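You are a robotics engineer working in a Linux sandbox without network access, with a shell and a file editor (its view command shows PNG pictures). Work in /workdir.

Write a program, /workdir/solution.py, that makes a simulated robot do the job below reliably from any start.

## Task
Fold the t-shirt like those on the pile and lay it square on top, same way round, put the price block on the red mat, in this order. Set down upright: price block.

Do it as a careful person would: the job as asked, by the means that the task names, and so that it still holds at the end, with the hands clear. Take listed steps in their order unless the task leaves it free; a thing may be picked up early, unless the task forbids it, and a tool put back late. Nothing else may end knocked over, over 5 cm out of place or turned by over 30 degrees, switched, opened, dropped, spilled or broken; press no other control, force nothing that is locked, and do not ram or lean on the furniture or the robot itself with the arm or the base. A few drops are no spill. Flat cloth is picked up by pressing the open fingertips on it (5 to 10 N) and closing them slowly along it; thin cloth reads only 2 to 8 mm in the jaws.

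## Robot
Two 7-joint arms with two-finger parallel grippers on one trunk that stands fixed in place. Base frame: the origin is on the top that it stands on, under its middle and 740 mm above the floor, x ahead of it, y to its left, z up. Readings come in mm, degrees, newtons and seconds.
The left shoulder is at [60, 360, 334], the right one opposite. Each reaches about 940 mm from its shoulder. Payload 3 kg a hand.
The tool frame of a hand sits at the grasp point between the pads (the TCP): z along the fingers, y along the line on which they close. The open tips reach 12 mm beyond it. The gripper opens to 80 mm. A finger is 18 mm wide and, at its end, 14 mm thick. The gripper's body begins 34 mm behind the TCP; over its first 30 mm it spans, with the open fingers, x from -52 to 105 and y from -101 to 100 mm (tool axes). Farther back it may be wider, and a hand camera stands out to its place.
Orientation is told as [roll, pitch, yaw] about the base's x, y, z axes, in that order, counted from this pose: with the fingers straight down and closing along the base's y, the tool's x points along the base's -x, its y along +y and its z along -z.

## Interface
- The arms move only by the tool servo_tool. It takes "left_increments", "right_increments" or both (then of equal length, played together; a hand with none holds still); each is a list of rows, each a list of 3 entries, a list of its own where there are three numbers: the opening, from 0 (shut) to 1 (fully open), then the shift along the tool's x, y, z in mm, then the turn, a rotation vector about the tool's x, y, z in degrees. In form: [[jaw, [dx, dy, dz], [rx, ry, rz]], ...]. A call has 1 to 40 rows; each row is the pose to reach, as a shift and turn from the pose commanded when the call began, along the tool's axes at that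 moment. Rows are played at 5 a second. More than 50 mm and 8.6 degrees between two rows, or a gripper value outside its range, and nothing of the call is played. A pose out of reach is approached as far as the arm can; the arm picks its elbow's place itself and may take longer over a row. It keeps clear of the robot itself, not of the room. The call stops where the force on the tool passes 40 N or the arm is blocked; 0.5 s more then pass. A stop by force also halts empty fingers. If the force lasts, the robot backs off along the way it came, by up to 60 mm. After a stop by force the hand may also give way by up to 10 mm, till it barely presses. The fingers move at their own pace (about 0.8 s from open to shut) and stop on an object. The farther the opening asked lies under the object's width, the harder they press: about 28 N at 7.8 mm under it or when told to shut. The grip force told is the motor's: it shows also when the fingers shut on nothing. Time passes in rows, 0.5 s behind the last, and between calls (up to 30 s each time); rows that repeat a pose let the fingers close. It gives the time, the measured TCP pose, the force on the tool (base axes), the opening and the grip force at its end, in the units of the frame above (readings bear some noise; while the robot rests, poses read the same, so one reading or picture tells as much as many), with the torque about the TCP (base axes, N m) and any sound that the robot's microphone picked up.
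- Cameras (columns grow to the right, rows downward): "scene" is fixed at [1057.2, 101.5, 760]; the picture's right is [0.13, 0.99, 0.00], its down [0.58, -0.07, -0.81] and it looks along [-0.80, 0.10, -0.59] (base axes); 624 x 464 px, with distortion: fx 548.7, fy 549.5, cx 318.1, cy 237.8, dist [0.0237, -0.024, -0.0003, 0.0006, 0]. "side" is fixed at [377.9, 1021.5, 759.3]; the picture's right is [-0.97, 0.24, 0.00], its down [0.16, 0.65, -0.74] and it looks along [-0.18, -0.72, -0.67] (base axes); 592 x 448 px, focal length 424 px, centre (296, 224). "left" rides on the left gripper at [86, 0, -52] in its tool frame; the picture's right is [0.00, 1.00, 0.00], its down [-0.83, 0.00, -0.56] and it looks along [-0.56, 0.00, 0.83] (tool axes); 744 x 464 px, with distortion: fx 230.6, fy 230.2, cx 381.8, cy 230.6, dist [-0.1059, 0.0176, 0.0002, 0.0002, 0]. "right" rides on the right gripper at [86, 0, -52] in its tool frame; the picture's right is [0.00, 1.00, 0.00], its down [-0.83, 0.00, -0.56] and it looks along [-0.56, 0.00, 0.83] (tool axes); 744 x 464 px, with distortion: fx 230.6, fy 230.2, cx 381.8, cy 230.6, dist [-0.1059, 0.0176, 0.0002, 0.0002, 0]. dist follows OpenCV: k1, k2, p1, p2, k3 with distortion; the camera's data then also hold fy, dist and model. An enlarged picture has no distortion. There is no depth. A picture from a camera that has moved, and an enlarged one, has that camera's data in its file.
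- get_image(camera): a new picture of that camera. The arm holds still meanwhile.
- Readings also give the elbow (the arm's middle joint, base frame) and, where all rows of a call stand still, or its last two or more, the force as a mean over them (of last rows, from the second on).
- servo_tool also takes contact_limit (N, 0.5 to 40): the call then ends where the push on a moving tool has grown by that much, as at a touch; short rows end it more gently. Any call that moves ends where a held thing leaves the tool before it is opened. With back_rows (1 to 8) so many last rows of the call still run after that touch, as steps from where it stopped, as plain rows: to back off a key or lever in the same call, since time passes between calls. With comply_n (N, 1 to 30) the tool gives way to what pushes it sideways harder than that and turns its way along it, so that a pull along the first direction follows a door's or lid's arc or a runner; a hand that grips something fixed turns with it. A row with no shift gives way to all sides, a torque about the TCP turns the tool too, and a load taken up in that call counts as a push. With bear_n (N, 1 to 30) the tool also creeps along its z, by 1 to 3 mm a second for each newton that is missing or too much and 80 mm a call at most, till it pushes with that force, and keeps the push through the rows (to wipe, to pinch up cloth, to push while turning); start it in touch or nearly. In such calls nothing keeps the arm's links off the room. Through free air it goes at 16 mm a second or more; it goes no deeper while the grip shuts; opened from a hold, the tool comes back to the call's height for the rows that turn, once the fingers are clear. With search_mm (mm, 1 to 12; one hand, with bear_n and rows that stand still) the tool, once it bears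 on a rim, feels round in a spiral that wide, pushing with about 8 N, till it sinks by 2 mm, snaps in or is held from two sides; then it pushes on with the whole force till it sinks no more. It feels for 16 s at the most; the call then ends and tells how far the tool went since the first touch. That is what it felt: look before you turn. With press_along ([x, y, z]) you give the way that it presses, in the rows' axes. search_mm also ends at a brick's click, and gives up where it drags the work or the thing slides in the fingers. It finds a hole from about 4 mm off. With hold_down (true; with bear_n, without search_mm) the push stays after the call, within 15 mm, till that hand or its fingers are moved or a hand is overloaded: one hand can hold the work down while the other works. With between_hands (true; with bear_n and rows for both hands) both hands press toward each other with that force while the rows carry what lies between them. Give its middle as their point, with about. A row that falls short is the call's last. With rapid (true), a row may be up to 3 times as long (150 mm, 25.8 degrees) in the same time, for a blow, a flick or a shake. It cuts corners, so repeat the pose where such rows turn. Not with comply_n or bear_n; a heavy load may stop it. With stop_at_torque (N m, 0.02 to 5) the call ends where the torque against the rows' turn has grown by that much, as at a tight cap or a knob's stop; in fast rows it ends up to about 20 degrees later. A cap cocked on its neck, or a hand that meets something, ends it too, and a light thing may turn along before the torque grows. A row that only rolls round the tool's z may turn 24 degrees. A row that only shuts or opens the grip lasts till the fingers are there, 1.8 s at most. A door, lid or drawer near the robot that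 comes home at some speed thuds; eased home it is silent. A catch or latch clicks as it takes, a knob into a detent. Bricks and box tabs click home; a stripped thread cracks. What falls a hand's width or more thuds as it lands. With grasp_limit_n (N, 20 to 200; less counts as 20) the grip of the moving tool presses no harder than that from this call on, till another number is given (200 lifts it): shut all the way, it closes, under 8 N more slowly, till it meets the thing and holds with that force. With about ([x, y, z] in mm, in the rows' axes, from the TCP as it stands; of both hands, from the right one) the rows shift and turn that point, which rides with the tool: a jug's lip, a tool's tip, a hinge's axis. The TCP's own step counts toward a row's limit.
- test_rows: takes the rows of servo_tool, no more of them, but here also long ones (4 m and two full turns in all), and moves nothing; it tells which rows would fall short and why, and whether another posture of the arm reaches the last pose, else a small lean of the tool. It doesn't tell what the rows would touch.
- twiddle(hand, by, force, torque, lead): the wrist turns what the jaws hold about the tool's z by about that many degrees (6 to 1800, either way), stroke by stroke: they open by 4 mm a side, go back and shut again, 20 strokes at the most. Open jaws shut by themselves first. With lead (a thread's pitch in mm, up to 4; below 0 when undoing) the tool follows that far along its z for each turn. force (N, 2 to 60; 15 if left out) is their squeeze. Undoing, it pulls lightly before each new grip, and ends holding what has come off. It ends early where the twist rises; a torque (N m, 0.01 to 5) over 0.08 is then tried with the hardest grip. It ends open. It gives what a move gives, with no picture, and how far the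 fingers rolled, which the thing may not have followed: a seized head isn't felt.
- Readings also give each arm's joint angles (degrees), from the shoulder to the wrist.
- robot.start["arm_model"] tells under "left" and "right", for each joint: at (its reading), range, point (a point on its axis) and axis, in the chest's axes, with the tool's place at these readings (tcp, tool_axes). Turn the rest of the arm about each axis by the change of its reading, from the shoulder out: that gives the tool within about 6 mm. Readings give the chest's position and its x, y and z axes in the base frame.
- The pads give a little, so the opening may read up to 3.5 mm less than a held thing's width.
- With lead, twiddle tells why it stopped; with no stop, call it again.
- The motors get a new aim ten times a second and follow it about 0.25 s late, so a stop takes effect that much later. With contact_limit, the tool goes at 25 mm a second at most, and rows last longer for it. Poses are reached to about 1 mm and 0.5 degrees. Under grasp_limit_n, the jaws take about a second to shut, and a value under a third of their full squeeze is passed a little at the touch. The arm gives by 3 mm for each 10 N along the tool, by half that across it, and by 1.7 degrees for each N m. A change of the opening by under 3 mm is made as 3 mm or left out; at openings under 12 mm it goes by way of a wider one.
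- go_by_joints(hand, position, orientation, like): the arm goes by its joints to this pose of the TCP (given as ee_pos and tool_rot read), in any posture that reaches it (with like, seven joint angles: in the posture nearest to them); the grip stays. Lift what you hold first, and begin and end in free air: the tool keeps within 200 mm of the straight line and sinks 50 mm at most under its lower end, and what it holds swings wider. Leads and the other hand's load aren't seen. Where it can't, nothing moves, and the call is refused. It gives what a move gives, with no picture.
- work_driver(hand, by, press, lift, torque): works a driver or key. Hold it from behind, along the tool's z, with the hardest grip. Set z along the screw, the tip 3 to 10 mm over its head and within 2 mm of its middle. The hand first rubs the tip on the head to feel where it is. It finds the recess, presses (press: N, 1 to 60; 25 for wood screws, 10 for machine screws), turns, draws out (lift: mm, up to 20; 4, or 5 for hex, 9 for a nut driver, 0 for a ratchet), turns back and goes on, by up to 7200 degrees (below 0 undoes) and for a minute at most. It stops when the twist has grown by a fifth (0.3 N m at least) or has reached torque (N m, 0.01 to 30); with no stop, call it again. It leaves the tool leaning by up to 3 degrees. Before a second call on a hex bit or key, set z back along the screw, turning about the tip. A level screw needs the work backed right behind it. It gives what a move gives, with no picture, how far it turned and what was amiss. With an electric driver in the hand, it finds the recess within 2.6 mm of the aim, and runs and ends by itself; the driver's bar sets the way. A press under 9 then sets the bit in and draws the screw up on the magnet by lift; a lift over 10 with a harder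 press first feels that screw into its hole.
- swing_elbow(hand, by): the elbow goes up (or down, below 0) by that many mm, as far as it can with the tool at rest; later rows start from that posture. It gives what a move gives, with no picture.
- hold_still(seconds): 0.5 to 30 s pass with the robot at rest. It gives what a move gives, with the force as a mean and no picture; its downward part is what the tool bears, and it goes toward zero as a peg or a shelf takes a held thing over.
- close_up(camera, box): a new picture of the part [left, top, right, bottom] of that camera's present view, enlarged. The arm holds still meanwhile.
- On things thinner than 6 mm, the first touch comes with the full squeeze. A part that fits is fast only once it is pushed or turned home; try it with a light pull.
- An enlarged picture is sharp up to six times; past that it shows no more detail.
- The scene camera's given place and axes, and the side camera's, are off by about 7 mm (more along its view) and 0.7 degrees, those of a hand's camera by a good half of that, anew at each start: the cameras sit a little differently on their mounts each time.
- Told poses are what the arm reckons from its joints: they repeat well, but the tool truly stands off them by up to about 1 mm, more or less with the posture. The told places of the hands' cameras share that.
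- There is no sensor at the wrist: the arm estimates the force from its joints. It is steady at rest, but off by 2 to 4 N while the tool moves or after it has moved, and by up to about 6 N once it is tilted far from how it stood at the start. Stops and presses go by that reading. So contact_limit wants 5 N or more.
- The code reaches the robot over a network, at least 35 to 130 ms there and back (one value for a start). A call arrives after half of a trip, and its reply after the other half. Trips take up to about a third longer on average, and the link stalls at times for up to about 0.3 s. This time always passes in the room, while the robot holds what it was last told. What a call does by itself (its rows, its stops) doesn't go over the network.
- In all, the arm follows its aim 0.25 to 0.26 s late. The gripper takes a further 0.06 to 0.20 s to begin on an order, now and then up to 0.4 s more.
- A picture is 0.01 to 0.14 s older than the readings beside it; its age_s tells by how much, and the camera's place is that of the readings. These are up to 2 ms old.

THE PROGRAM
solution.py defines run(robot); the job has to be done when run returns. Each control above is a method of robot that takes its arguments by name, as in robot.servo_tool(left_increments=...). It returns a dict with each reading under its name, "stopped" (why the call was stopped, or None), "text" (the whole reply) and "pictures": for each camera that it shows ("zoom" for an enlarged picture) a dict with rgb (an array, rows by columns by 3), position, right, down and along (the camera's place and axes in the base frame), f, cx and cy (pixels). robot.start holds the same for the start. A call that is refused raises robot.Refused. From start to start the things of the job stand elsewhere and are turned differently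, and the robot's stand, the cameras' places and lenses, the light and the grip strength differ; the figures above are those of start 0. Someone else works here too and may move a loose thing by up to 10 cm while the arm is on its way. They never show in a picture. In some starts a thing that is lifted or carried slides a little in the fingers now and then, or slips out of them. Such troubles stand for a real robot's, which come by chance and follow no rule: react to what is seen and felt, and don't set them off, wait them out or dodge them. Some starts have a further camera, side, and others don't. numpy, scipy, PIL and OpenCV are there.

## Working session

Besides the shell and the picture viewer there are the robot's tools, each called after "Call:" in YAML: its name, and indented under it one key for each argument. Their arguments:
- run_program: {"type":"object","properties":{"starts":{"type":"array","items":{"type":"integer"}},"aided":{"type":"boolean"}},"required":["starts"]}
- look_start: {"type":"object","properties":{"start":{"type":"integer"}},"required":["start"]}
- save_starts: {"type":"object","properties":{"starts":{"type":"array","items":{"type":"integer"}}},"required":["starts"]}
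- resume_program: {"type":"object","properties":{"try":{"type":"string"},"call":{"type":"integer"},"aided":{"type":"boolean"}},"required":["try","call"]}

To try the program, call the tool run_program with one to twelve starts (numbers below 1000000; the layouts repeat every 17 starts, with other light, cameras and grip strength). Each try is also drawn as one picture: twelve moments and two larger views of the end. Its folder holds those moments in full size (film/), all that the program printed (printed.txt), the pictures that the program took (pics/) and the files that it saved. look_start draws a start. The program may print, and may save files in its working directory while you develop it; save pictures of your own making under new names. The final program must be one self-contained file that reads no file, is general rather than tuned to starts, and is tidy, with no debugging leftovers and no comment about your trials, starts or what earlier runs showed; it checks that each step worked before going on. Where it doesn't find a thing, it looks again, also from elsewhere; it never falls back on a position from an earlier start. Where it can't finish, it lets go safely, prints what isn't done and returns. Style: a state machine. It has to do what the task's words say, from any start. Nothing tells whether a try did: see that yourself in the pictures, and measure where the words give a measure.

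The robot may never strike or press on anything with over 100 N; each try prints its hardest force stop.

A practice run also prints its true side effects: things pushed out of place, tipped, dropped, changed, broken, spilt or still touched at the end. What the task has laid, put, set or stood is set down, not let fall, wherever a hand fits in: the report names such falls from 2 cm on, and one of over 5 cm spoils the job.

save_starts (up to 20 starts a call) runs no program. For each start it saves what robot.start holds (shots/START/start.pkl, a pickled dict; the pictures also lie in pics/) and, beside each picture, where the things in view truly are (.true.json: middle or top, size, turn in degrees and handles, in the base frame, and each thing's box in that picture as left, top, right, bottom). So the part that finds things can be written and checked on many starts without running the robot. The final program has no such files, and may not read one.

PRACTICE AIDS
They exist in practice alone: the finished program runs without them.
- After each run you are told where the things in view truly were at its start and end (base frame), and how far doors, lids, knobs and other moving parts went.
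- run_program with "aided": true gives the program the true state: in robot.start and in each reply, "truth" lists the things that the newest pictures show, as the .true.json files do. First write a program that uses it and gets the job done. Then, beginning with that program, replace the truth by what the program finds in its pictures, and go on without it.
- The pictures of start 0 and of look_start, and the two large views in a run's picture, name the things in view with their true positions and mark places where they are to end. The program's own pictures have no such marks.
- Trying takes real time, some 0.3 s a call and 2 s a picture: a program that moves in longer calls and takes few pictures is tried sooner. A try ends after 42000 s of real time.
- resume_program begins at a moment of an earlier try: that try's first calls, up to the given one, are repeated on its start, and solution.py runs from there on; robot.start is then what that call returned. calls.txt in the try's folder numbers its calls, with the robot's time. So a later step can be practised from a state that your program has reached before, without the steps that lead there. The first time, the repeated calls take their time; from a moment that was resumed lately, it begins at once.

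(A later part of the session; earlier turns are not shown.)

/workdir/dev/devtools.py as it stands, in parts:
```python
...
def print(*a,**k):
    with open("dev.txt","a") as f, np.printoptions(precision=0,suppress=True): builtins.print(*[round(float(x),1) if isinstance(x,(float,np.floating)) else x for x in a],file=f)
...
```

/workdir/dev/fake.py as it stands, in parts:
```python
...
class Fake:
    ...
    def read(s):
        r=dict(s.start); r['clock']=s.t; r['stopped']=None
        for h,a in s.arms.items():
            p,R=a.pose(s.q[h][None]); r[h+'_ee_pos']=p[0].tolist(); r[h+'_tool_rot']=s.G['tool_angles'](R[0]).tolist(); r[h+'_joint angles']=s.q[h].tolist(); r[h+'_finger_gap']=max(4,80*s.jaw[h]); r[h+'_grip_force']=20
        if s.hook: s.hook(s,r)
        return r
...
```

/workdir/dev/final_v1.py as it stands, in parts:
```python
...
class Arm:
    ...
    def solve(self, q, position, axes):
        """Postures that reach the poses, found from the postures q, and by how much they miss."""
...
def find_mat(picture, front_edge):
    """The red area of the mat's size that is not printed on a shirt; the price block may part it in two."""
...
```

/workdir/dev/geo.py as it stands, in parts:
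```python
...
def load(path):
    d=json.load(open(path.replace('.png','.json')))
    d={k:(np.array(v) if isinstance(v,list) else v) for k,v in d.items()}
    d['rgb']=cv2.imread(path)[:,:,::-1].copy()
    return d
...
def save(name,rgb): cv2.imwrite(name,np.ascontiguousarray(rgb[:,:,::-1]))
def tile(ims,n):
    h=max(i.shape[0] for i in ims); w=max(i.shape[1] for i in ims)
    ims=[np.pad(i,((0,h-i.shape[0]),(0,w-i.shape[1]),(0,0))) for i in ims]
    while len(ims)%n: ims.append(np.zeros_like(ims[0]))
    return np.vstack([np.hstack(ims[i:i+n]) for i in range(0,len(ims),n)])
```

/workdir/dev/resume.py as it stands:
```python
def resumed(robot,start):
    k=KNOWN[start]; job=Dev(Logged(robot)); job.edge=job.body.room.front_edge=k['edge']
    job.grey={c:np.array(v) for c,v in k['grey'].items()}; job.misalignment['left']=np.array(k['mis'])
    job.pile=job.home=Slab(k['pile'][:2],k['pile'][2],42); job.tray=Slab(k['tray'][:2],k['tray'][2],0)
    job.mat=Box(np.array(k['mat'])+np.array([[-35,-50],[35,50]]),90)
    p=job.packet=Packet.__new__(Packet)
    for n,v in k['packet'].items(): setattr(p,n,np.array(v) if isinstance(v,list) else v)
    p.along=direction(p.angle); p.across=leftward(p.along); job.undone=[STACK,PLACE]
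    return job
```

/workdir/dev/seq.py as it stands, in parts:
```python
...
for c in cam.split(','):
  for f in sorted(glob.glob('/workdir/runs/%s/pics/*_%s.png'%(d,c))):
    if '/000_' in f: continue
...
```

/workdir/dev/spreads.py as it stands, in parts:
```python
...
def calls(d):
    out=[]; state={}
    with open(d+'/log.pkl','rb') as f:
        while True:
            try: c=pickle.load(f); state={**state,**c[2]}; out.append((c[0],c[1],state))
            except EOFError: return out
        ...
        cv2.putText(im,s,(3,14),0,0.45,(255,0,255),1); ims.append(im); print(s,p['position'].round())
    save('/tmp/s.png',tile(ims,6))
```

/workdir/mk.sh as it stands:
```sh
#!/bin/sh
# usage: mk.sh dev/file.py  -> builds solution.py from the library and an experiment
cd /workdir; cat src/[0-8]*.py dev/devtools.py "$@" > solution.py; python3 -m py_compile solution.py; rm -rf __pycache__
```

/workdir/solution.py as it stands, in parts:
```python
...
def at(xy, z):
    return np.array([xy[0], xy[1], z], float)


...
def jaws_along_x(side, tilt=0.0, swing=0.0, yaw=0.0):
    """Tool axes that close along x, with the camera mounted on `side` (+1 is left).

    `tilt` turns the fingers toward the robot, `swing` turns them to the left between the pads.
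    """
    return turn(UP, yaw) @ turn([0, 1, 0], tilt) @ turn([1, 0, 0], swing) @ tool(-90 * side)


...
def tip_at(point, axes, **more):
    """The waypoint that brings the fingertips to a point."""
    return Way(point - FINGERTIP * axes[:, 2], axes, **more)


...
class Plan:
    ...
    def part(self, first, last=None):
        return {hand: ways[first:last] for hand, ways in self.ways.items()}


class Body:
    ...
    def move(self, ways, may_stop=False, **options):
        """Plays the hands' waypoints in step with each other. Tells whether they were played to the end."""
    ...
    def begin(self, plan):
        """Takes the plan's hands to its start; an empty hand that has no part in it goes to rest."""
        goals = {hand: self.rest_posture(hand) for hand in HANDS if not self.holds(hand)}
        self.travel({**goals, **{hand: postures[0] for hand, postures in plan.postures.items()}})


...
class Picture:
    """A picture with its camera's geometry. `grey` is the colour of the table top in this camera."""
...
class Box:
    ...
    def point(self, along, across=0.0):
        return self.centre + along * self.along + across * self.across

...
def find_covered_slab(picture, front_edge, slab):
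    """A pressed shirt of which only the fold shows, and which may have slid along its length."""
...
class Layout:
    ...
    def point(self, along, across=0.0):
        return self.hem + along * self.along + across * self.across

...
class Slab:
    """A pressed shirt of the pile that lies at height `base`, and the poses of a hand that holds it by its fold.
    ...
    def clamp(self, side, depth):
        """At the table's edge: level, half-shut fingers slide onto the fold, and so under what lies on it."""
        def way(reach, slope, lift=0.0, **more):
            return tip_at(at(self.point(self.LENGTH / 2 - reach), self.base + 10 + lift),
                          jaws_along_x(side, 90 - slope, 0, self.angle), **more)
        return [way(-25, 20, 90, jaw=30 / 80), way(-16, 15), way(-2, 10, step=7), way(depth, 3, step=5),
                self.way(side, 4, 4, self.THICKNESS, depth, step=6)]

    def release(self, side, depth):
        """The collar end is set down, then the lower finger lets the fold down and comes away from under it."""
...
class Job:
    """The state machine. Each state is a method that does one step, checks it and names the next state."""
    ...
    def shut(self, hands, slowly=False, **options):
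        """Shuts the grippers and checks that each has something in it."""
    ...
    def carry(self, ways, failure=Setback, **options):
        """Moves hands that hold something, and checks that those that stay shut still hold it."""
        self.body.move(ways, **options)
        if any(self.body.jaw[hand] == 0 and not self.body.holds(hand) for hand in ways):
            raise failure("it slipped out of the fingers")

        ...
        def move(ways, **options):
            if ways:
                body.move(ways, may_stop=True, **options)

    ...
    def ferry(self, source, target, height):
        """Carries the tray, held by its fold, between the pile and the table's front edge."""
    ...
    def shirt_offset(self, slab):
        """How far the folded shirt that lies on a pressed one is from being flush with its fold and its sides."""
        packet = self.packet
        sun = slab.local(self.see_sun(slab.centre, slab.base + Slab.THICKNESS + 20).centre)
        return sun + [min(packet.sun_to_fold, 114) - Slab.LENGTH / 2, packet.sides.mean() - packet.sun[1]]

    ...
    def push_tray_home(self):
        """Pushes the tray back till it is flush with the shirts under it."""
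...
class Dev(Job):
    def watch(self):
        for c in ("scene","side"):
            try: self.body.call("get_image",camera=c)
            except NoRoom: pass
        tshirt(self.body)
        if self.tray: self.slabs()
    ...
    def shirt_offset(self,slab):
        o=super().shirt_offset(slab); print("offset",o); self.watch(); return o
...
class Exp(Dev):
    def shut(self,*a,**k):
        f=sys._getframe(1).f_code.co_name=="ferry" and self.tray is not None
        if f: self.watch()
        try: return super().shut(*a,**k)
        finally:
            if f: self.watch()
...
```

```bash
cd /workdir/dev; cat fake.py; cat piles.py | head -20; cat known.py | head -40; cat e24.py; cat ed.py
```

```text
"""Kinematic stand-in for the robot, to catch crashes and clearance trouble offline."""
import pickle, json, sys, os, numpy as np
class Refused(Exception): pass
class Fake:
    Refused=Refused
    def __init__(s,G,n,truth=None):
        s.G=G; s.start=pickle.load(open(f'/workdir/shots/{n}/start.pkl','rb'))
        s.start['truth']=json.load(open(f'/workdir/shots/{n}/pics/000_scene.true.json'))['things']
        s.arms={h:G['Arm'](s.start['arm_model'][h],np.array(s.start['chest position']),s.start['chest axes']) for h in G['HANDS']}
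        s.room=G['Room'](s.arms); s.q={h:np.array(s.start[h+'_joint angles']) for h in s.arms}; s.jaw={h:1.0 for h in s.arms}; s.t=0; s.hook=truth
    def read(s):
        r=dict(s.start); r['clock']=s.t; r['stopped']=None
        for h,a in s.arms.items():
            p,R=a.pose(s.q[h][None]); r[h+'_ee_pos']=p[0].tolist(); r[h+'_tool_rot']=s.G['tool_angles'](R[0]).tolist(); r[h+'_joint angles']=s.q[h].tolist(); r[h+'_finger_gap']=max(4,80*s.jaw[h]); r[h+'_grip_force']=20
        if s.hook: s.hook(s,r)
        return r
    def check(s,qs):
        n=max(len(v) for v in qs.values()); full={h:qs.get(h,np.tile(s.q[h],(n,1))) for h in s.arms}
        c={h:s.room.clearance(h,qs[h]).min() for h in qs}; c['between']=s.room.between(full).min()
        if min(c.values())<10: print('     !! clearance',{k:round(v) for k,v in c.items()})
        for h in qs: s.q[h]=qs[h][-1]
    def servo_tool(s,**kw):
        Rot=s.G['Rotation']; qs={}
        for h,a in s.arms.items():
            rows=kw.get(h+'_increments')
            if not rows: continue
            p,R=a.pose(s.q[h][None]); P=np.array([p[0]+R[0]@r[1] for r in rows]); A=np.array([R[0]@Rot.from_rotvec(r[2],degrees=True).as_matrix() for r in rows])
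            q,m=a.follow(s.q[h][None],P[None],A[None]); qs[h]=q[0]; s.jaw[h]=rows[-1][0]; n=len(rows)
            if m[0]>4: print('     !! miss',h,m[0])
        s.check(qs); s.t+=0.2*n+0.5; r=s.read()
        if kw.get('contact_limit')==7: r['stopped']='touch'
        return r
    def go_by_joints(s,hand,position,orientation,like):
        s.check({hand:np.linspace(s.q[hand],like,20)}); s.t+=3; return s.read()
    def get_image(s,camera): r=s.read(); r["pictures"]=s.start["pictures"]; return r
    def close_up(s,camera,box): r=s.read(); r['pictures']={'zoom':s.start['pictures'][camera]}; return r
    def hold_still(s,seconds): s.t+=seconds; return s.read()
if __name__=='__main__':
    G={}; exec(open('/workdir/solution.py').read(),G); os.chdir('/tmp')
    def hook(s,r):
        held=[h for h in s.arms if s.jaw[h]==0 and r[h+'_ee_pos'][2]>300]
        if held:
            p=np.array(r[held[0]+'_ee_pos']); sd=G['SIDE'][held[0]]
            t=dict(r['truth'][0]); t['own_corners']=[(p+[0,-70*sd,-d]).tolist() for d in (290,430,420,0)]; r['truth']=[t]
    f=Fake(G,int(sys.argv[1]),hook)
    if len(sys.argv)>2: f.start["truth"][0].update(eval(sys.argv[2]))
    G["run"](f)
import json,glob
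def layout(n):
    out={}
    for f in glob.glob(f'/workdir/shots/{n}/pics/*.true.json'):
        for t in json.load(open(f))['things']:
            if t['name'].startswith('folded'):
                if t['centre'][2]>45: out['pile']=t
            else: out[t['name']]=t
    return out
if __name__=='__main__':
    for n in list(range(17))+[17,34]:
        L=layout(n); p=L.get('pile'); print(n,p and (p['centre'][:2],p['yaw']),L['red mat']['top'][:2],L['price block']['centre'][:2],L['price block']['yaw'])
"""known.py RUN START...: what the program knew, rebuilt from a final try's pictures (a dict literal for resume experiments)"""
import sys,glob,os
from geo import *
G={}; exec(open('/workdir/dev/final_v1.py').read(),G); g=type('g',(),G)
out={}
for st in sys.argv[2:]:
    d='/workdir/runs/%s_start%s'%(sys.argv[1],st)
    key=lambda f:int(os.path.basename(f).split('_')[0])
    fs=sorted((f for f in glob.glob(d+'/pics/*_left.png') if '/000_' not in f),key=key)
    fr=sorted((f for f in glob.glob(d+'/pics/*_right.png') if '/000_' not in f),key=key)
    grey=g.Picture(load(fs[0])).grey; mis=np.zeros(2)
    def pic(f):
        p=g.Picture(load(f),grey); p.position-=mis@p.frame[:2]; return p
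    two=[pic(f) for f in fs[:8] if abs(load(f)['right'][0])>0.9][:2]
    a,b=(g.find_mat(p,500) for p in two); mis=np.linalg.solve((two[0].frame[:2,:2]-two[1].frame[:2,:2]).T,a.centre-b.centre)
    mat=(a.centre+b.centre)/2; edge=432 if mat[0]<370 else 482
    late=[f for f in fs[12:] if load(f)['position'][2]>450]
    pile=next(s for s in (g.find_slab(pic(f),edge,42) for f in late if load(f)['position'][1]>450) if s is not None)
    pk=[f for f in late if load(f)['position'][1]<120 and load(f)['position'][0]>edge-110][-1]
    tf=next(f for f in late if key(f)>key(pk)); tray=g.find_slab(pic(tf),edge,0,load(tf)['position'][:2])
    p=g.Packet(g.find_shirt(pic(pk),edge,[pile,tray],12.0))
    r=lambda v:np.round(v,1).tolist()
    out[int(st)]=dict(grey=dict(left=r(grey),right=r(g.Picture(load(fr[0])).grey)),mis=r(mis),mat=r(mat),edge=edge,pile=r([*pile.centre,pile.angle]),tray=r([*tray.centre,tray.angle]),
        packet=dict(centre=r(p.centre),angle=r(p.angle),length=r(p.length),width=r(p.width),sides=r(p.sides),sun=r(p.sun),sun_to_fold=r(p.sun_to_fold)))
print('KNOWN =',out)
class Forced(Dev):
    """In some layouts, a restart is forced once, and the try ends when the shirt is flat again."""
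    def when(self):
        for p,s in (((64,597),"check_packet"),((167,654),"fold_in_half"),((130,586),"measure_shirt"),((92,570),"fold_in_half"),((192,558),"check_packet")):
            if np.linalg.norm(self.home.centre-p)<9: return s
    def force(self,name):
        if self.when()==name and not self.tries[self.start_over]: raise Setback("FORCED")
    def check_packet(self): n=super().check_packet(); self.force("check_packet"); return n
    def fold_in_half(self): self.force("fold_in_half"); return super().fold_in_half()
    def measure_shirt(self):
        self.force("measure_shirt"); return super().measure_shirt()
    def fold_left_side(self):
        if self.when() and self.tries[self.start_over]: return None
        return super().fold_left_side()
def run(robot):
    job=Forced(Logged(robot)); job.MOST_RESTARTS=3; job.MOST_TRIES=14; job.MOST_REPEATS=3
    try: job.run()
    except Exception:
        import traceback; print(traceback.format_exc())
    print("END"); job.watch()
def sub(path, old, new, count=1):
    s=open(path).read()
    assert s.count(old)>=1, (path, old[:60])
    open(path,'w').write(s.replace(old,new,count))
def between(path, a, b, new):
    s=open(path).read(); i=s.index(a); j=s.index(b,i) if b else len(s)
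    open(path,'w').write(s[:i]+new+s[j:])
J='/workdir/src/50_job.py'; P='/workdir/src/60_pile.py'; F='/workdir/src/40_find.py'; B='/workdir/src/20_body.py'; A='/workdir/src/10_arm.py'; H='/workdir/src/00_head.py'; S='/workdir/src/45_slab.py'; C='/workdir/src/30_picture.py'
```

```bash
cd /workdir/dev; cat > creep.py <<'E'
"""creep.py RUN: hem corners / sleeves / neck along the tray's axis at each picture stop"""
import sys,glob,re,numpy as np
for d in sorted(glob.glob('/workdir/runs/%s*'%sys.argv[1])):
    L=open(d+'/dev.txt').read().split('\n'); on=False; out=[]; tr=None; off=''
    for l in L:
        if l.startswith('STATE return_tray') or l.startswith('BEGIN'): on=True
        if l.startswith('STATE put_block'): break
        if not on: continue
        if l.startswith('offset') or l.startswith('AT '): off=l
        if l.startswith('  truth'): tr=np.array([int(x) for x in re.findall(r'-?\d+',l)[:15]]).reshape(5,3)
        if l.startswith('  T ') and tr is not None and '[' in l:
            ts=[(np.array([int(a),int(b),int(c)]),float(y),t) for a,b,c,y,t in re.findall(r'\[(-?\d+), (-?\d+), (-?\d+)\] y([-\d.]+) t(\w+)',l)]
            c,y,t=min(ts,key=lambda t:np.linalg.norm(t[0]-tr.mean(0)-[50,0,-20])); a=np.radians(y-90)
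            s=(tr[:,:2]-c[:2])@[np.cos(a),np.sin(a)]
            out.append('   hem %4.0f sleeves %4.0f neck %4.0f  tilt %s z %d %s'%(s[:2].mean(),s[2:4].mean(),s[4],t,c[2],off)); off=''
    print(d.split('/')[-1]); print('\n'.join(out))
E
python3 creep.py 044_start112; python3 creep.py 044_start113;python3 creep.py 044_start116; python3 creep.py 044_start119; python3 creep.py 044_start12
```

```text
044_start112
   hem  -68 sleeves  -47 neck -106  tilt 0 z 10 offset [-7.  4.]
   hem  -69 sleeves  -48 neck -106  tilt 3 z 16 
   hem  -70 sleeves  -49 neck -109  tilt 4 z 18 
044_start113
   hem  -46 sleeves  -23 neck  -88  tilt 0 z 10 offset [2. 3.]
   hem  -47 sleeves  -24 neck  -88  tilt 2 z 15 
   hem  -47 sleeves  -25 neck  -89  tilt 4 z 19 
   hem  -46 sleeves  -23 neck  -88  tilt 0 z 10 
   hem  -46 sleeves  -23 neck  -88  tilt 0 z 10 offset [-8.  3.]
   hem  -46 sleeves  -23 neck  -88  tilt 3 z 16 
   hem  -46 sleeves  -23 neck  -87  tilt 5 z 19 
   hem  -45 sleeves  -22 neck  -87  tilt 0 z 10 
   hem  -45 sleeves  -22 neck  -87  tilt 0 z 10 offset [-7.  3.]
   hem  -45 sleeves  -23 neck  -88  tilt 2 z 15 
   hem  -46 sleeves  -24 neck  -89  tilt 4 z 15 
044_start116
   hem  -63 sleeves  -24 neck  -85  tilt 0 z 10 offset [-5.  2.]
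   hem  -66 sleeves  -26 neck  -87  tilt 3 z 16 
   hem  -68 sleeves  -27 neck  -88  tilt 5 z 17 
044_start119
   hem  -64 sleeves  -56 neck -112  tilt 0 z 10 offset [-8. -4.]
   hem  -66 sleeves  -58 neck -113  tilt 2 z 15 
   hem  -67 sleeves  -59 neck -116  tilt 4 z 17 
044_start120
   hem  -74 sleeves  -61 neck -114  tilt 0 z 10 offset [-8. -0.]
   hem  -76 sleeves  -63 neck -115  tilt 3 z 16 
   hem  -77 sleeves  -64 neck -117  tilt 4 z 17 
044_start121
   hem  -63 sleeves  -42 neck  -96  tilt 0 z 10 offset [1. 2.]
   hem  -63 sleeves  -42 neck  -96  tilt 3 z 15 
   hem  -66 sleeves  -44 neck -101  tilt 4 z 17 
044_start126
   hem  -56 sleeves  -51 neck -117  tilt 0 z 10 offset [-6.  1.]
   hem  -57 sleeves  -53 neck -118  tilt 3 z 16 
   hem  -59 sleeves  -54 neck -120  tilt 4 z 17 
044_start128
   hem  -28 sleeves  -44 neck  -91  tilt 1 z 12 offset [ 4. -4.]
   hem  -28 sleeves  -44 neck  -91  tilt 1 z 12 
   hem  -28 sleeves  -44 neck  -91  tilt 1 z 12 
```

```bash
cd /workdir/dev; cat > /tmp/nr.py <<'E'
import sys; sys.path.insert(0,'/workdir/dev')
from fake import *
G={}; exec(open('/workdir/solution.py').read(),G); G['print']=lambda *a:print('   ',*a); g=type('g',(),G)
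os.chdir('/tmp')
for n,edge,tray,pile in ((13,482,(420,246,-1.8),(214,557,-28)),(16,482,(420,255,-1),(178,539,-12)),(9,482,(421,243,-1),(219,36,-19)),(12,482,(419,261,0),(145,580,-21))):
  for dx in (-6,-3,-1,0,3,6):
    f=Fake(G,n); job=g.Job(f); job.edge=job.body.room.front_edge=edge; job.body.TIGHTEST=-999
    job.body.begin=lambda p:1/0
    P=g.Slab(pile[:2],pile[2],42)
    try: job.ferry(g.Slab([tray[0]+dx,tray[1]],tray[2],0),g.Slab(P.point(32),P.angle,42),160)
    except ZeroDivisionError: pass
    except g.Setback as e: print(e)
E
python3 /tmp/nr.py
```

```text
    PLAN ferry 35 {'l': 0}
    PLAN ferry 35 {'l': 0}
    PLAN ferry 35 {'l': 0}
    PLAN ferry 35 {'l': 0}
    PLAN ferry 35 {'l': 0}
    PLAN ferry 35 {'l': 0}
    PLAN ferry 35 {'l': 0}
    PLAN ferry 35 {'l': 0}
    PLAN ferry 35 {'l': 0}
    PLAN ferry 35 {'l': 0}
    PLAN ferry 35 {'l': 0}
    PLAN ferry 35 {'l': 0}
    PLAN ferry 35 {'l': 1}
    PLAN ferry 35 {'l': 1}
    PLAN ferry 35 {'l': 1}
    PLAN ferry 35 {'l': 1}
    PLAN ferry 35 {'l': 1}
    PLAN ferry 35 {'l': 1}
    PLAN ferry 35 {'l': 0}
    PLAN ferry 35 {'l': 0}
    PLAN ferry 35 {'l': 0}
    PLAN ferry 35 {'l': 0}
    PLAN ferry 35 {'l': 0}
    PLAN ferry 35 {'l': 0}
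```

```bash
cd /workdir/dev; cat > /tmp/nr2.py <<'E'
import sys,glob,re; sys.path.insert(0,'/workdir/dev')
from fake import *
from geo import load
from spreads import calls
G={}; exec(open('/workdir/solution.py').read(),G); G['print']=lambda *a:print('   ',*a); g=type('g',(),G)
os.chdir('/tmp')
for st,edge in ((115,482),(118,482),(128,482),(114,482)):
    d='/workdir/runs/044_start%d'%st; txt=open(d+'/dev.txt').read()
    cs=calls(d); idx=[n for n,c in enumerate(cs) if c[0]=='get_image' and c[1]['camera']=='left']
    fs=[f for f in sorted(glob.glob(d+'/pics/*_left.png')) if '/000_' not in f]
    n0=int(re.findall(r'STATE return_tray call (\d+)',txt)[0]); k=[i for i,n in enumerate(idx) if n>=n0][1]
    sl=re.findall(r'slab \[\s*(\d+)\.\s+(\d+)\.\] ([-\d.]+)',txt.split('STATE load_tray')[1].split('STATE')[0])[0]
    tray=g.Slab([float(sl[0]),float(sl[1])],float(sl[2]),0)
    s=g.find_covered_slab(g.Picture(load(fs[k]),g.Picture(load(fs[0])).grey),edge,tray)
    print(st,sl,s.centre.round(1))
    pl=re.findall(r'slab \[\s*(\d+)\.\s+(\d+)\.\] ([-\d.]+)',txt.split('STATE clear_front')[1].split('STATE')[0])[0]; print(pl)
    f=Fake(G,st%17 or 17); job=g.Job(f); job.edge=job.body.room.front_edge=edge; job.body.TIGHTEST=-999; job.body.begin=lambda p:1/0
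    P=g.Slab([float(pl[0]),float(pl[1])],float(pl[2]),42)
    for dx in (0,4,8,12):
      try: job.ferry(g.Slab(s.point(dx),s.angle,0),g.Slab(P.point(32),P.angle,42),160)
      except ZeroDivisionError: pass
E
python3 /tmp/nr2.py; grep -h 'PLAN ferry' ../runs/044_*/dev.txt
```

```text
115 ('427', '246', '-1.8') [440.  245.6]
('214', '556', '-28.7')
    PLAN ferry -47 {'l': 1}
    PLAN ferry -73 {'l': 0}
    PLAN ferry -144 {'l': 0} l.joint2=0@[566, 237, 44] l.jerk4=-16@[566, 237, 44]
    PLAN ferry -60 {'l': 0} l.joint2=8@[532, 244, 12]
118 ('425', '253', '-0.1') [433. 253.]
('180', '538', '-11.9')
    PLAN ferry 33 {'l': 0}
    PLAN ferry -38 {'l': 0}
    PLAN ferry -48 {'l': 1}
    PLAN ferry -41 {'l': 0}
128 ('429', '241', '0.3') [443.  241.1]
('220', '35', '-18.3')
    PLAN ferry -33 {'l': 0}
    PLAN ferry -41 {'l': 0}
    PLAN ferry -36 {'l': 0}
    PLAN ferry -50 {'l': 0}
114 ('424', '261', '-0.1') [431. 261.]
('146', '577', '-20.8')
    PLAN ferry 35 {'l': 0}
    PLAN ferry 23 {'l': 0}
    PLAN ferry -31 {'l': 0}
PLAN ferry 34 {'l': 0}
PLAN ferry 35 {'l': 1}
PLAN ferry 33 {'l': 0}
PLAN ferry 35 {'l': 0}
PLAN ferry 35 {'l': 0}
PLAN ferry 35 {'l': 1}
PLAN ferry 35 {'l': 0}
PLAN ferry 28 {'l': 0}
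PLAN ferry 35 {'l': 1}
PLAN ferry 35 {'l': 1}
PLAN ferry 35 {'l': 1}
PLAN ferry 35 {'l': 0}
PLAN ferry 35 {'l': 0}
PLAN ferry 35 {'l': 0}
PLAN ferry 35 {'l': 0}
PLAN ferry 35 {'l': 0}
PLAN ferry 35 {'l': 0}
PLAN ferry 35 {'l': 0}
PLAN ferry 35 {'l': 0}
PLAN ferry 34 {'l': 0}
PLAN ferry 34 {'l': 0}
PLAN ferry 35 {'l': 0}
PLAN ferry 35 {'l': 0}
PLAN ferry 35 {'l': 0}
PLAN ferry 35 {'l': 0}
PLAN ferry 35 {'l': 0}
PLAN ferry 34 {'l': 0}
PLAN ferry 35 {'l': 1}
PLAN ferry 35 {'l': 0}
PLAN ferry 35 {'l': 1}Traceback (most recent call last):
  File "/tmp/nr2.py", line 20, in <module>
    try: job.ferry(g.Slab(s.point(dx),s.angle,0),g.Slab(P.point(32),P.angle,42),160)
         ~~~~~~~~~^^^^^^^^^^^^^^^^^^^^^^^^^^^^^^^^^^^^^^^^^^^^^^^^^^^^^^^^^^^^^^^^^^
  File "<string>", line 1622, in ferry
  File "<string>", line 1949, in _logged_plan
  File "<string>", line 421, in plan
NoRoom: the arms have no room for the move
```

```bash
cd /workdir/dev; cat > known2.py <<'E'
"""known2.py RUN START...: what a dev try knew when the tray was loaded"""
import sys,glob,os,re
from geo import *
G={}; exec(open('/workdir/dev/final_v1.py').read(),G); g=type('g',(),G)
out={}
nums=lambda s:[float(x) for x in re.findall(r'-?\d+\.?\d*',s)]
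for st in sys.argv[2:]:
    d='/workdir/runs/%s_start%s'%(sys.argv[1],st); txt=open(d+'/dev.txt').read()
    key=lambda f:int(os.path.basename(f).split('_')[0])
    fs=sorted((f for f in glob.glob(d+'/pics/*_left.png') if '/000_' not in f),key=key)
    fr=sorted((f for f in glob.glob(d+'/pics/*_right.png') if '/000_' not in f),key=key)
    grey=g.Picture(load(fs[0])).grey
    two=[g.Picture(load(f),grey) for f in fs[:8] if abs(load(f)['right'][0])>0.9][:2]
    a,b=(g.find_mat(p,500) for p in two); mis=np.linalg.solve((two[0].frame[:2,:2]-two[1].frame[:2,:2]).T,a.centre-b.centre)
    mat=(a.centre+b.centre)/2; edge=432 if mat[0]<370 else 482
    slab=lambda s:nums(re.findall(r'\nslab .*',txt.split('STATE '+s)[-1])[0])
    p=nums(re.findall(r'\npacket .*',txt)[-1]); r=lambda v:np.round(v,1).tolist()
    out[int(st)]=dict(grey=dict(left=r(grey),right=r(g.Picture(load(fr[0])).grey)),mis=r(mis),mat=r(mat),edge=edge,pile=slab('clear_front'),tray=slab('load_tray'),
        packet=dict(centre=p[:2],angle=p[2],length=p[3],width=p[4],sides=p[5:7],sun=p[8:10],sun_to_fold=p[10]))
    print('#',st,re.findall(r'STATE (?:load|return)_tray call \d+',txt)[:2])
print('KNOWN =',out)
E
python3 known2.py 044 114 115 117 118 120 > known044.py; cat known044.py | cut -c1-700; sed -n '1,3p;138,150p' ../runs/044_start118/calls.txt | cut -c1-150; grep -A12 'STATE return_tray' ../runs/044_start118/dev.txt | head -14 | cut -c1-150
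```

```text
# 114 ['STATE load_tray call 122', 'STATE return_tray call 135']
# 115 ['STATE load_tray call 122', 'STATE return_tray call 135']
# 117 ['STATE load_tray call 122', 'STATE return_tray call 135']
# 118 ['STATE load_tray call 131', 'STATE return_tray call 144']
# 120 ['STATE load_tray call 123', 'STATE return_tray call 136']
KNOWN = {114: {'grey': {'left': [145.89999389648438, 139.8000030517578, 137.0], 'right': [120.0, 113.69999694824219, 106.30000305175781]}, 'mis': [-1.3, -4.1], 'mat': [396.5, 513.3], 'edge': 482, 'pile': [146.0, 577.0, -20.8], 'tray': [424.0, 261.0, -0.1], 'packet': {'centre': [396.0, 26.0], 'angle': 4.5, 'length': 233.9, 'width': 175.0, 'sides': [-83.0, 80.0], 'sun': [8.0, -8.0], 'sun_to_fold': 109.1}}, 115: {'grey': {'left': [110.0999984741211, 108.80000305175781, 101.69999694824219], 'right': [97.5, 99.5, 95.0999984741211]}, 'mis': [-1.4, 0.7], 'mat': [396.7, 516.0], 'edge': 482, 'pile': [214.0, 556.0, -28.7], 'tray': [427.0, 246.0, -1.8], 'packet': {'centre': [391.0, 9.0], 'angle': 0.0, 
1 1.8 s go_by_joints
2 3.8 s go_by_joints
3 3.9 s get_image
138 317.2 s servo_tool
139 322.1 s servo_tool
140 325.0 s servo_tool
141 328.2 s go_by_joints
142 331.1 s go_by_joints
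143 332.7 s servo_tool
144 332.8 s get_image
145 333.7 s go_by_joints
146 333.8 s get_image
147 333.9 s get_image
148 334.0 s get_image
149 334.8 s go_by_joints
150 334.9 s get_image
STATE return_tray call 144
  #145 go_by t=334 (+1.0, real 1) L [468, 253, 399] [0, 34, 0] F[0, 1, -1] gap 79.9/0.0 
offset [9. 1.]
  truth [[376, 230, 32], [364, 299, 34], [379, 267, 31], [370, 292, 33]] [325, 265, 22] 56 0.3
  T [420, 257, 10] y88.0 t0|
  #149 go_by t=335 (+1.1, real 1) L [468, 253, 399] [0, 34, 0] F[0, 1, -1] gap 79.9/0.1 
Setback in return_tray: the arms have no room for the move
  truth [[376, 230, 32], [364, 299, 34], [379, 267, 31], [370, 292, 33]] [325, 265, 22] 56 0.3
  T [420, 257, 10] y88.0 t0|
Not done: lay it square on the pile; put the price block on the red mat; put the pile's top shirt back.
END
  truth [[376, 230, 32], [364, 299, 34], [379, 267, 31], [370, 292, 33]] [325, 265, 22] 56 0.3
  T [420, 257, 10] y88.0 t0|
```

```bash
cd /workdir; cat > dev/e28.py <<'E'
def scoop(self,side,depth):
    def way(reach,slope,z,**more):
        return tip_at(at(self.point(self.LENGTH/2-reach),self.base+z),jaws_along_x(side,90-slope,0,self.angle),**more)
    if MODE=="over":
        return [way(-25,20,100,jaw=1.0),way(-20,15,26),way(-2,10,25,step=12),way(depth,4,24,step=12),self.way(side,4,4,self.THICKNESS,depth,step=6)]
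Slab.clamp=scoop
def ferry(job,source,target,height,depth):
    options=[]
    for side in (1,-1):
        ways=source.clamp(side,depth); n=len(ways)
        for slab,out,step in ((source,False,12),(source,True,22),(target,True,22),(target,False,22)):
            over=Slab([max(slab.centre[0],295),slab.centre[1]],slab.angle/2,0) if out else slab
            ways.append(over.way(side,0,SLOPE,Slab.THICKNESS,depth,0,height-over.base,step=step))
        options.append(ways+target.release(side,depth))
    plan=job.body.plan({"left":options}); job.body.begin(plan)
    def at_(name): print("AT",name); job.watch()
    at_("begin"); job.body.move(plan.part(0,n-2)); at_("entry"); job.body.move(plan.part(n-2,n)); at_("in")
    job.shut(["left"]); at_("shut")
    job.carry(plan.part(n,n+1)); at_("lifted")
    job.carry(plan.part(n+1,n+4)); at_("over")
    job.carry(plan.part(n+4,n+6)); at_("down")
    job.body.move(plan.part(n+6,n+11)); at_("laid")
    job.body.move(plan.part(n+11)); at_("free")
def run(robot):
    job=resumed(robot,START); print("BEGIN")
    try:
        ferry(job,Slab(job.tray.point(-5),job.tray.angle,0),Slab(job.pile.point(32),job.pile.angle,42),160,32)
        job.push_tray_home(); job.shirt_offset(job.pile)
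    except Exception:
        import traceback; print(traceback.format_exc()); job.watch()
E
echo 'START=118; MODE="over"; SLOPE=4' > /tmp/par.py; ./mk.sh dev/known044.py dev/resume.py /tmp/par.py dev/e28.py; cd dev; cat > /tmp/fk.py <<'E'
import sys; sys.path.insert(0,'/workdir/dev')
from fake import *
G={}; exec(open('/workdir/solution.py').read(),G); G['print']=lambda *a:print('   ',*a) if not str(a[0]).startswith('  ') else 0
G['Dev'].watch=lambda s:0; G['Dev'].shirt_offset=lambda s,p:0
os.chdir('/tmp'); G['run'](Fake(G,G['START']%17 or 17))
E
python3 /tmp/fk.py
```

```text
    BEGIN
    PLAN ferry 35 {'l': 0}
    AT begin
     !! clearance {'left': -102, 'between': 454}
    AT entry
     !! clearance {'left': -102, 'between': 454}
    AT in
     !! clearance {'left': -102, 'between': 454}
    AT shut
     !! clearance {'left': -102, 'between': 454}
    AT lifted
    AT over
    AT down
    AT laid
    AT free
    PLAN push_tray_home 35 {'l': 0}
```

Call:
resume_program:
  try: "044_start118"
  call: 144
  aided: true

```text
start 118: the program ran to its end; ended at 371 s after 33 calls; force stops 1, the hardest at 54 N; side effects: none; picture: runs/045_start118/film.png
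truly, at the start (base frame, mm): yellow t-shirt middle [290.0, -196.0, 26.0], its own corners (two of the hem, then the upper outer ends) [[274.0, -185.0, 1.0], [293.0, -249.0, 1.0], [305.0, -289.0, 5.0], [244.0, -108.0, 1.0]], the middle of its top edge [262.0, -307.0, 1.0], 24% lying open; price block middle [334.0, 724.0, 18.0], turned 92.0 degrees; red mat top [397.0, 465.0, 3.0], turned 90.0 degrees; folded yellow t-shirt middle [178.0, 539.0, 52.0], turned 78.0 degrees; folded yellow t-shirt middle [177.0, 554.0, 31.0], turned 79.0 degrees; folded yellow t-shirt middle [171.0, 547.0, 10.0], turned 77.0 degrees
truly, at the end (base frame, mm): yellow t-shirt middle [195.0, 534.0, 75.0], its own corners (two of the hem, then the upper outer ends) [[130.0, 523.0, 75.0], [133.0, 591.0, 77.0], [141.0, 557.0, 73.0], [135.0, 584.0, 75.0]], the middle of its top edge [90.0, 565.0, 64.0], 27% lying open; price block middle [334.0, 724.0, 18.0], turned 92.0 degrees; red mat top [397.0, 465.0, 3.0], turned 90.0 degrees; folded yellow t-shirt middle [181.0, 541.0, 52.0], turned 79.0 degrees; folded yellow t-shirt middle [176.0, 554.0, 31.0], turned 79.0 degrees; folded yellow t-shirt middle [170.0, 547.0, 10.0], turned 77.0 degrees
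```

```bash
cd /workdir/dev; grep -v '^  truth\|^  T' ../runs/045_start118/dev.txt | cut -c1-140; python3 creep.py 045; cat > shots.py <<'E'
"""shots.py RUNDIR CAM [size scale cols]: crops of a fixed camera round the shirt, at each of its pictures"""
import sys,glob,os
from geo import *
from spreads import calls
d='/workdir/runs/'+sys.argv[1]; cam=sys.argv[2]; half=int(sys.argv[3]) if len(sys.argv)>3 else 75; k=float(sys.argv[4]) if len(sys.argv)>4 else 2.6
cs=[c for c in calls(d) if c[0]=='get_image' and c[1]['camera']==cam]
fs=[f for f in sorted(glob.glob(d+'/pics/*_%s.png'%cam)) if '/000_' not in f][-len(cs):]
ims=[]; c=np.array([400,250,30])
for f,call in zip(fs,cs):
    p=load(f); t=[t for t in call[2].get('truth',[]) if t['name']=='yellow t-shirt']
    if t: c=np.array(t[0]['centre'])+[30,0,0]
    v=c-p['position']; u,w=[int(p[a]+p['f']*(v@p[b])/(v@p['along'])) for a,b in(('cx','right'),('cy','down'))]
    im=np.pad(p['rgb'],((200,200),(200,200),(0,0)))[w+200-half:w+200+half,u+200-half:u+200+half]
    im=cv2.resize(im,None,fx=k,fy=k,interpolation=cv2.INTER_CUBIC); cv2.putText(im,os.path.basename(f)[:3],(4,16),0,0.5,(255,0,255),2); ims.append(im)
save('/tmp/s.png',tile(ims[-12:],int(sys.argv[5]) if len(sys.argv)>5 else 4))
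E
python3 shots.py 045_start118 scene
```

```text
BEGIN
PLAN ferry 35 {'l': 0}
  #1 go_by t=336 (+3.0, real 2) L [564, 253, 103] [-70, 0, -90] F[1, 2, 0] gap 79.9/0.1 
AT begin
  #4 servo t=338 (+1.8, real 1) L [542, 253, 28] [-80, 0, -90] F[0, 1, 1] gap 79.9/0.0 
AT entry
  #7 servo t=339 (+1.5, real 11) L [507, 253, 25] [-86, 0, -90] F[0, 1, 0] gap 79.9/0.1 
AT in
  #10 servo t=345 (+6.2, real 139) L [507, 253, 25] [-86, 0, -90] F[0, 1, 0] gap 26.6/22.8 
AT shut
  #13 servo t=349 (+3.4, real 70) L [507, 253, 170] [-86, 0, -90] F[0, 2, 0] gap 26.6/22.8 
AT lifted
  #16 servo t=353 (+4.6, real 103) L [296, 513, 169] [-86, 0, -102] F[0, 1, 0] gap 26.6/23.4 
AT over
  #19 servo t=356 (+2.4, real 44) L [287, 515, 106] [-74, 0, -102] F[1, 1, 1] gap 26.6/22.7 
AT down
  #22 servo t=360 (+4.1, real 76) L [288, 515, 63] [-50, 0, -102] F[-1, 1, 0] gap 79.9/0.1 
AT laid
  #25 servo t=362 (+2.4, real 27) L [351, 502, 179] [-50, 0, -102] F[0, 1, 0] gap 79.9/0.0 
AT free
PLAN push_tray_home 35 {'l': 0}
  #28 go_by t=365 (+3.0, real 2) L [380, 496, 132] [0, 30, -12] F[0, 1, -1] gap 79.9/0.0 
  #29 servo t=369 (+3.9, real 38) L [341, 504, 153] [0, 30, -12] F[-1, 1, -3] gap 79.9/0.1 
  #30 go_by t=371 (+1.9, real 1) L [221, 538, 400] [0, 34, 0] F[0, 1, 0] gap 79.9/0.1 
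offset [15. -1.]
045_start118
   hem  -50 sleeves  -46 neck  -95  tilt 0 z 10 AT begin
   hem  -50 sleeves  -46 neck  -95  tilt 0 z 10 AT entry
   hem  -50 sleeves  -46 neck  -95  tilt 0 z 10 AT in
   hem  -49 sleeves  -45 neck  -90  tilt 3 z 17 AT shut
   hem  -48 sleeves  -44 neck  -89  tilt 5 z 159 AT lifted
   hem  -48 sleeves  -44 neck  -89  tilt 5 z 158 AT over
   hem  -52 sleeves  -47 neck  -91  tilt 15 z 80 AT down
   hem  -51 sleeves  -47 neck  -93  tilt 0 z 52 AT laid
   hem  -51 sleeves  -47 neck  -93  tilt 0 z 52 AT free
   hem  -52 sleeves  -48 neck  -94  tilt 0 z 52 offset [15. -1.]
```

View /tmp/s.png

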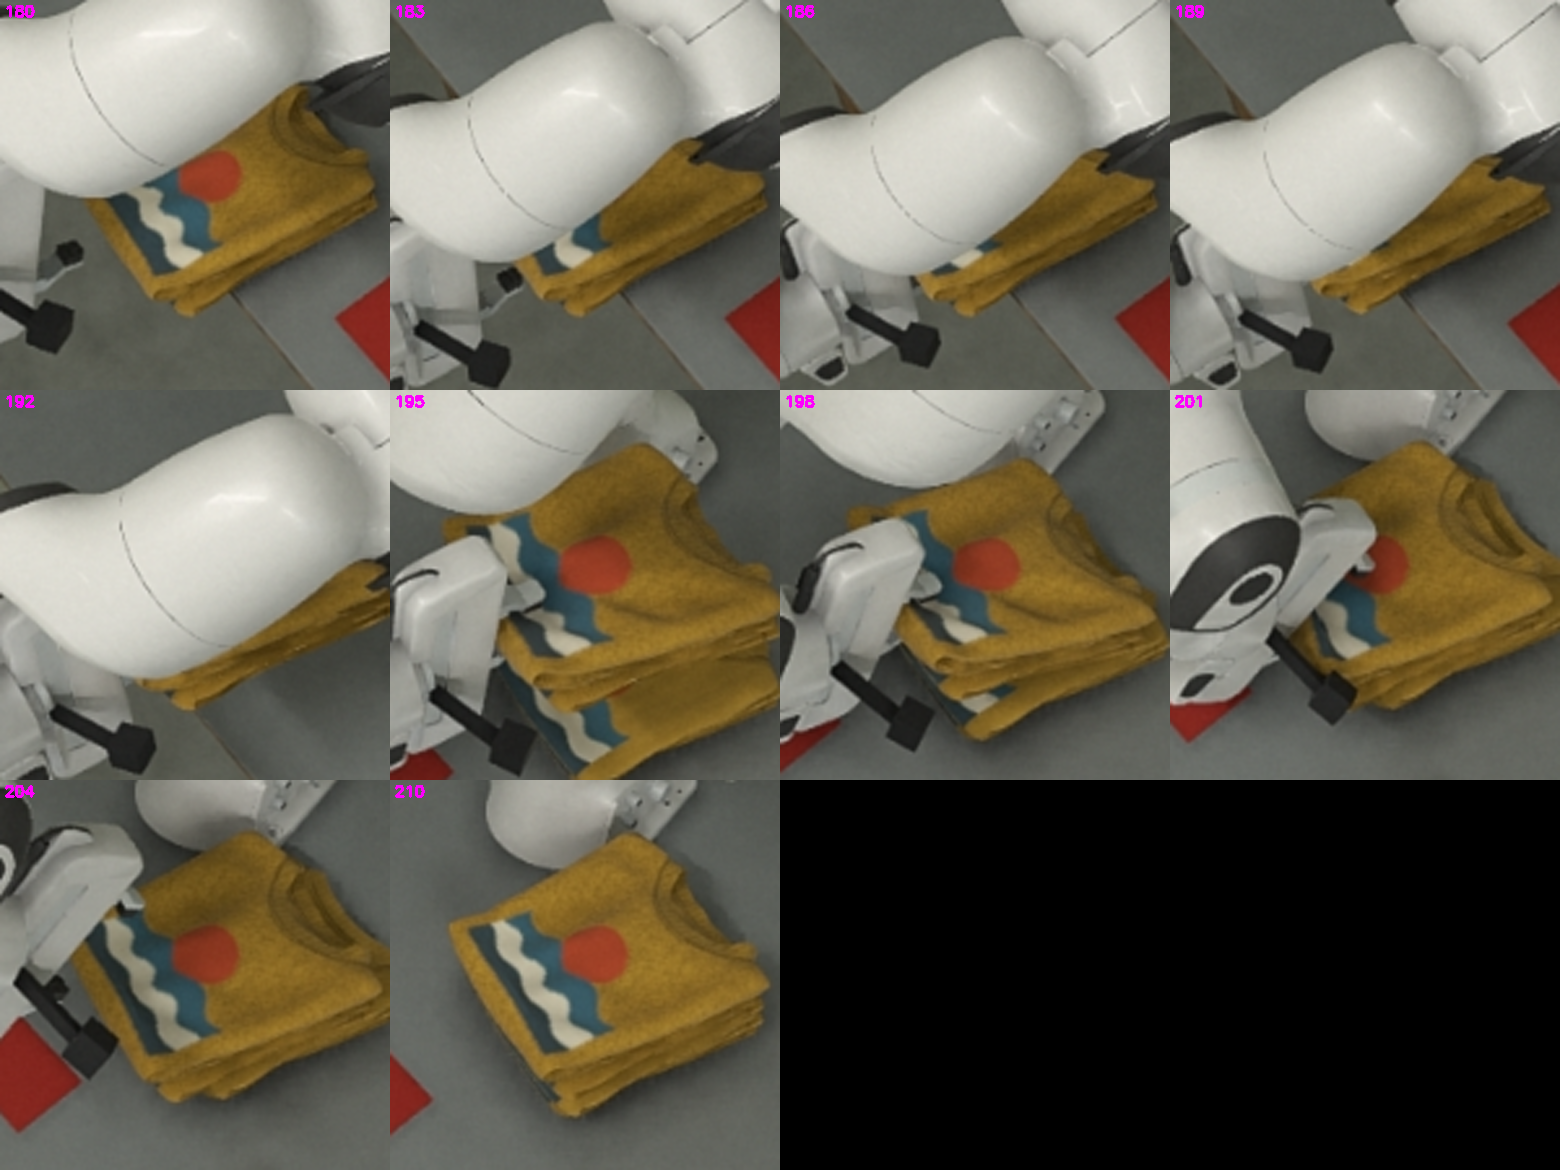

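```bash
cd /workdir; sed -i 's/job.tray.point(-5)/job.tray.point(ERR-5)/; s/,160,32)/,160,DEPTH)/' dev/e28.py; echo 'START=118; MODE="over"; SLOPE=4; ERR=8; DEPTH=32' > /tmp/par.py; ./mk.sh dev/known044.py dev/resume.py /tmp/par.py dev/e28.py; ls runs/038_start109; sed -n '160,182p' runs/038_start109/calls.txt | tr '\n' ';'; python3 - <<'E'
import sys; sys.path.insert(0,'/workdir/dev')
from spreads import calls
for c in calls('/workdir/runs/045_start118'):
    if c[0]=='servo_tool': print(c[2]['left_ee_pos'],c[2]['left_ft_torque'],c[2]['left_contact_force'],c[2]['left_finger_gap'])
E
```

```text
calls.txt
film
film.png
pics
printed.txt
solution.py
160 401.6 s go_by_joints;161 403.2 s servo_tool;162 403.3 s get_image;163 406.2 s go_by_joints;164 409.4 s servo_tool;165 411.4 s servo_tool;166 414.3 s servo_tool;167 415.9 s servo_tool;168 417.2 s servo_tool;[542.2, 252.6, 28.3] [0.13, 0.08, 0.01] [-0.3, 0.8, 0.7] 79.9
[506.8, 253.0, 24.8] [0.15, 0.05, 0.08] [-0.5, 0.8, 0.1] 79.9
[506.8, 252.9, 24.8] [0.06, 0.21, 0.07] [-0.1, 1.0, 0.1] 26.6
[506.6, 252.8, 169.9] [-0.02, -0.03, 0.29] [0.1, 1.8, 0.0] 26.6
[296.3, 513.1, 168.8] [-0.1, -0.36, 0.04] [0.3, 0.8, 0.5] 26.6
[287.0, 515.3, 105.9] [-0.03, 0.06, 0.31] [1.2, 1.3, 0.7] 26.6
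[288.4, 515.2, 63.4] [-0.24, -0.03, 0.22] [-0.7, 1.3, -0.1] 79.9
[350.8, 501.8, 178.8] [-0.28, 0.09, 0.19] [0.3, 1.4, -0.1] 79.9
[341.0, 503.8, 152.6] [-0.05, -0.01, -0.05] [-0.6, 0.9, -2.6] 79.9
```

Call:
resume_program:
  try: "044_start118"
  call: 144
  aided: true

```text
start 118: the program ran to its end; ended at 371 s after 33 calls; force stops 0; side effects: none; picture: runs/046_start118/film.png
truly, at the start (base frame, mm): yellow t-shirt middle [290.0, -196.0, 26.0], its own corners (two of the hem, then the upper outer ends) [[274.0, -185.0, 1.0], [293.0, -249.0, 1.0], [305.0, -289.0, 5.0], [244.0, -108.0, 1.0]], the middle of its top edge [262.0, -307.0, 1.0], 24% lying open; price block middle [334.0, 724.0, 18.0], turned 92.0 degrees; red mat top [397.0, 465.0, 3.0], turned 90.0 degrees; folded yellow t-shirt middle [178.0, 539.0, 52.0], turned 78.0 degrees; folded yellow t-shirt middle [177.0, 554.0, 31.0], turned 79.0 degrees; folded yellow t-shirt middle [171.0, 547.0, 10.0], turned 77.0 degrees
truly, at the end (base frame, mm): yellow t-shirt middle [193.0, 534.0, 75.0], its own corners (two of the hem, then the upper outer ends) [[128.0, 523.0, 74.0], [131.0, 592.0, 77.0], [139.0, 557.0, 73.0], [133.0, 584.0, 75.0]], the middle of its top edge [87.0, 566.0, 64.0], 27% lying open; price block middle [334.0, 724.0, 18.0], turned 92.0 degrees; red mat top [397.0, 465.0, 3.0], turned 90.0 degrees; folded yellow t-shirt middle [180.0, 540.0, 52.0], turned 78.0 degrees; folded yellow t-shirt middle [176.0, 554.0, 31.0], turned 79.0 degrees; folded yellow t-shirt middle [170.0, 547.0, 10.0], turned 77.0 degrees
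```

```bash
cd /workdir/dev; grep '^  #' ../runs/046_start118/dev.txt | cut -c1-120; python3 creep.py 046
```

```text
  #1 go_by t=336 (+3.0, real 3) L [572, 252, 104] [-70, 0, -90] F[1, 2, -1] gap 79.9/0.1 
  #4 servo t=338 (+1.8, real 1) L [550, 253, 28] [-80, 0, -90] F[0, 1, 0] gap 79.9/0.0 
  #7 servo t=339 (+1.6, real 4) L [515, 254, 24] [-86, 0, -90] F[0, 0, 0] gap 79.9/0.1 
  #10 servo t=345 (+6.2, real 109) L [515, 254, 25] [-86, 0, -90] F[0, 0, 1] gap 27.0/23.1 
  #13 servo t=349 (+3.4, real 61) L [515, 254, 169] [-86, 0, -90] F[0, 1, 1] gap 26.6/23.2 
  #16 servo t=353 (+4.5, real 79) L [297, 515, 168] [-86, 0, -102] F[0, 1, 0] gap 26.6/22.7 
  #19 servo t=356 (+2.4, real 42) L [288, 517, 106] [-74, 0, -102] F[1, 2, 1] gap 27.0/23.2 
  #22 servo t=360 (+4.2, real 56) L [288, 516, 63] [-50, 0, -102] F[-1, 2, -1] gap 79.9/0.0 
  #25 servo t=362 (+2.3, real 23) L [351, 502, 178] [-50, 0, -102] F[0, 1, 0] gap 79.9/0.1 
  #28 go_by t=365 (+3.0, real 2) L [380, 496, 132] [0, 30, -12] F[0, 1, -1] gap 79.9/0.1 
  #29 servo t=369 (+4.0, real 32) L [340, 504, 153] [0, 30, -12] F[0, 1, -2] gap 79.9/0.0 
  #30 go_by t=371 (+1.8, real 2) L [222, 538, 399] [0, 34, 0] F[0, 1, 0] gap 79.9/0.1 
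046_start118
   hem  -50 sleeves  -46 neck  -95  tilt 0 z 10 AT begin
   hem  -50 sleeves  -46 neck  -95  tilt 0 z 10 AT entry
   hem  -50 sleeves  -46 neck  -95  tilt 0 z 10 AT in
   hem  -48 sleeves  -45 neck  -90  tilt 3 z 17 AT shut
   hem  -48 sleeves  -45 neck  -90  tilt 6 z 157 AT lifted
   hem  -48 sleeves  -45 neck  -90  tilt 6 z 156 AT over
   hem  -53 sleeves  -49 neck  -92  tilt 14 z 79 AT down
   hem  -53 sleeves  -49 neck  -95  tilt 0 z 52 AT laid
   hem  -53 sleeves  -49 neck  -95  tilt 0 z 52 AT free
   hem  -46 sleeves  -42 neck  -90  tilt 0 z 31 offset [13. -1.]
```

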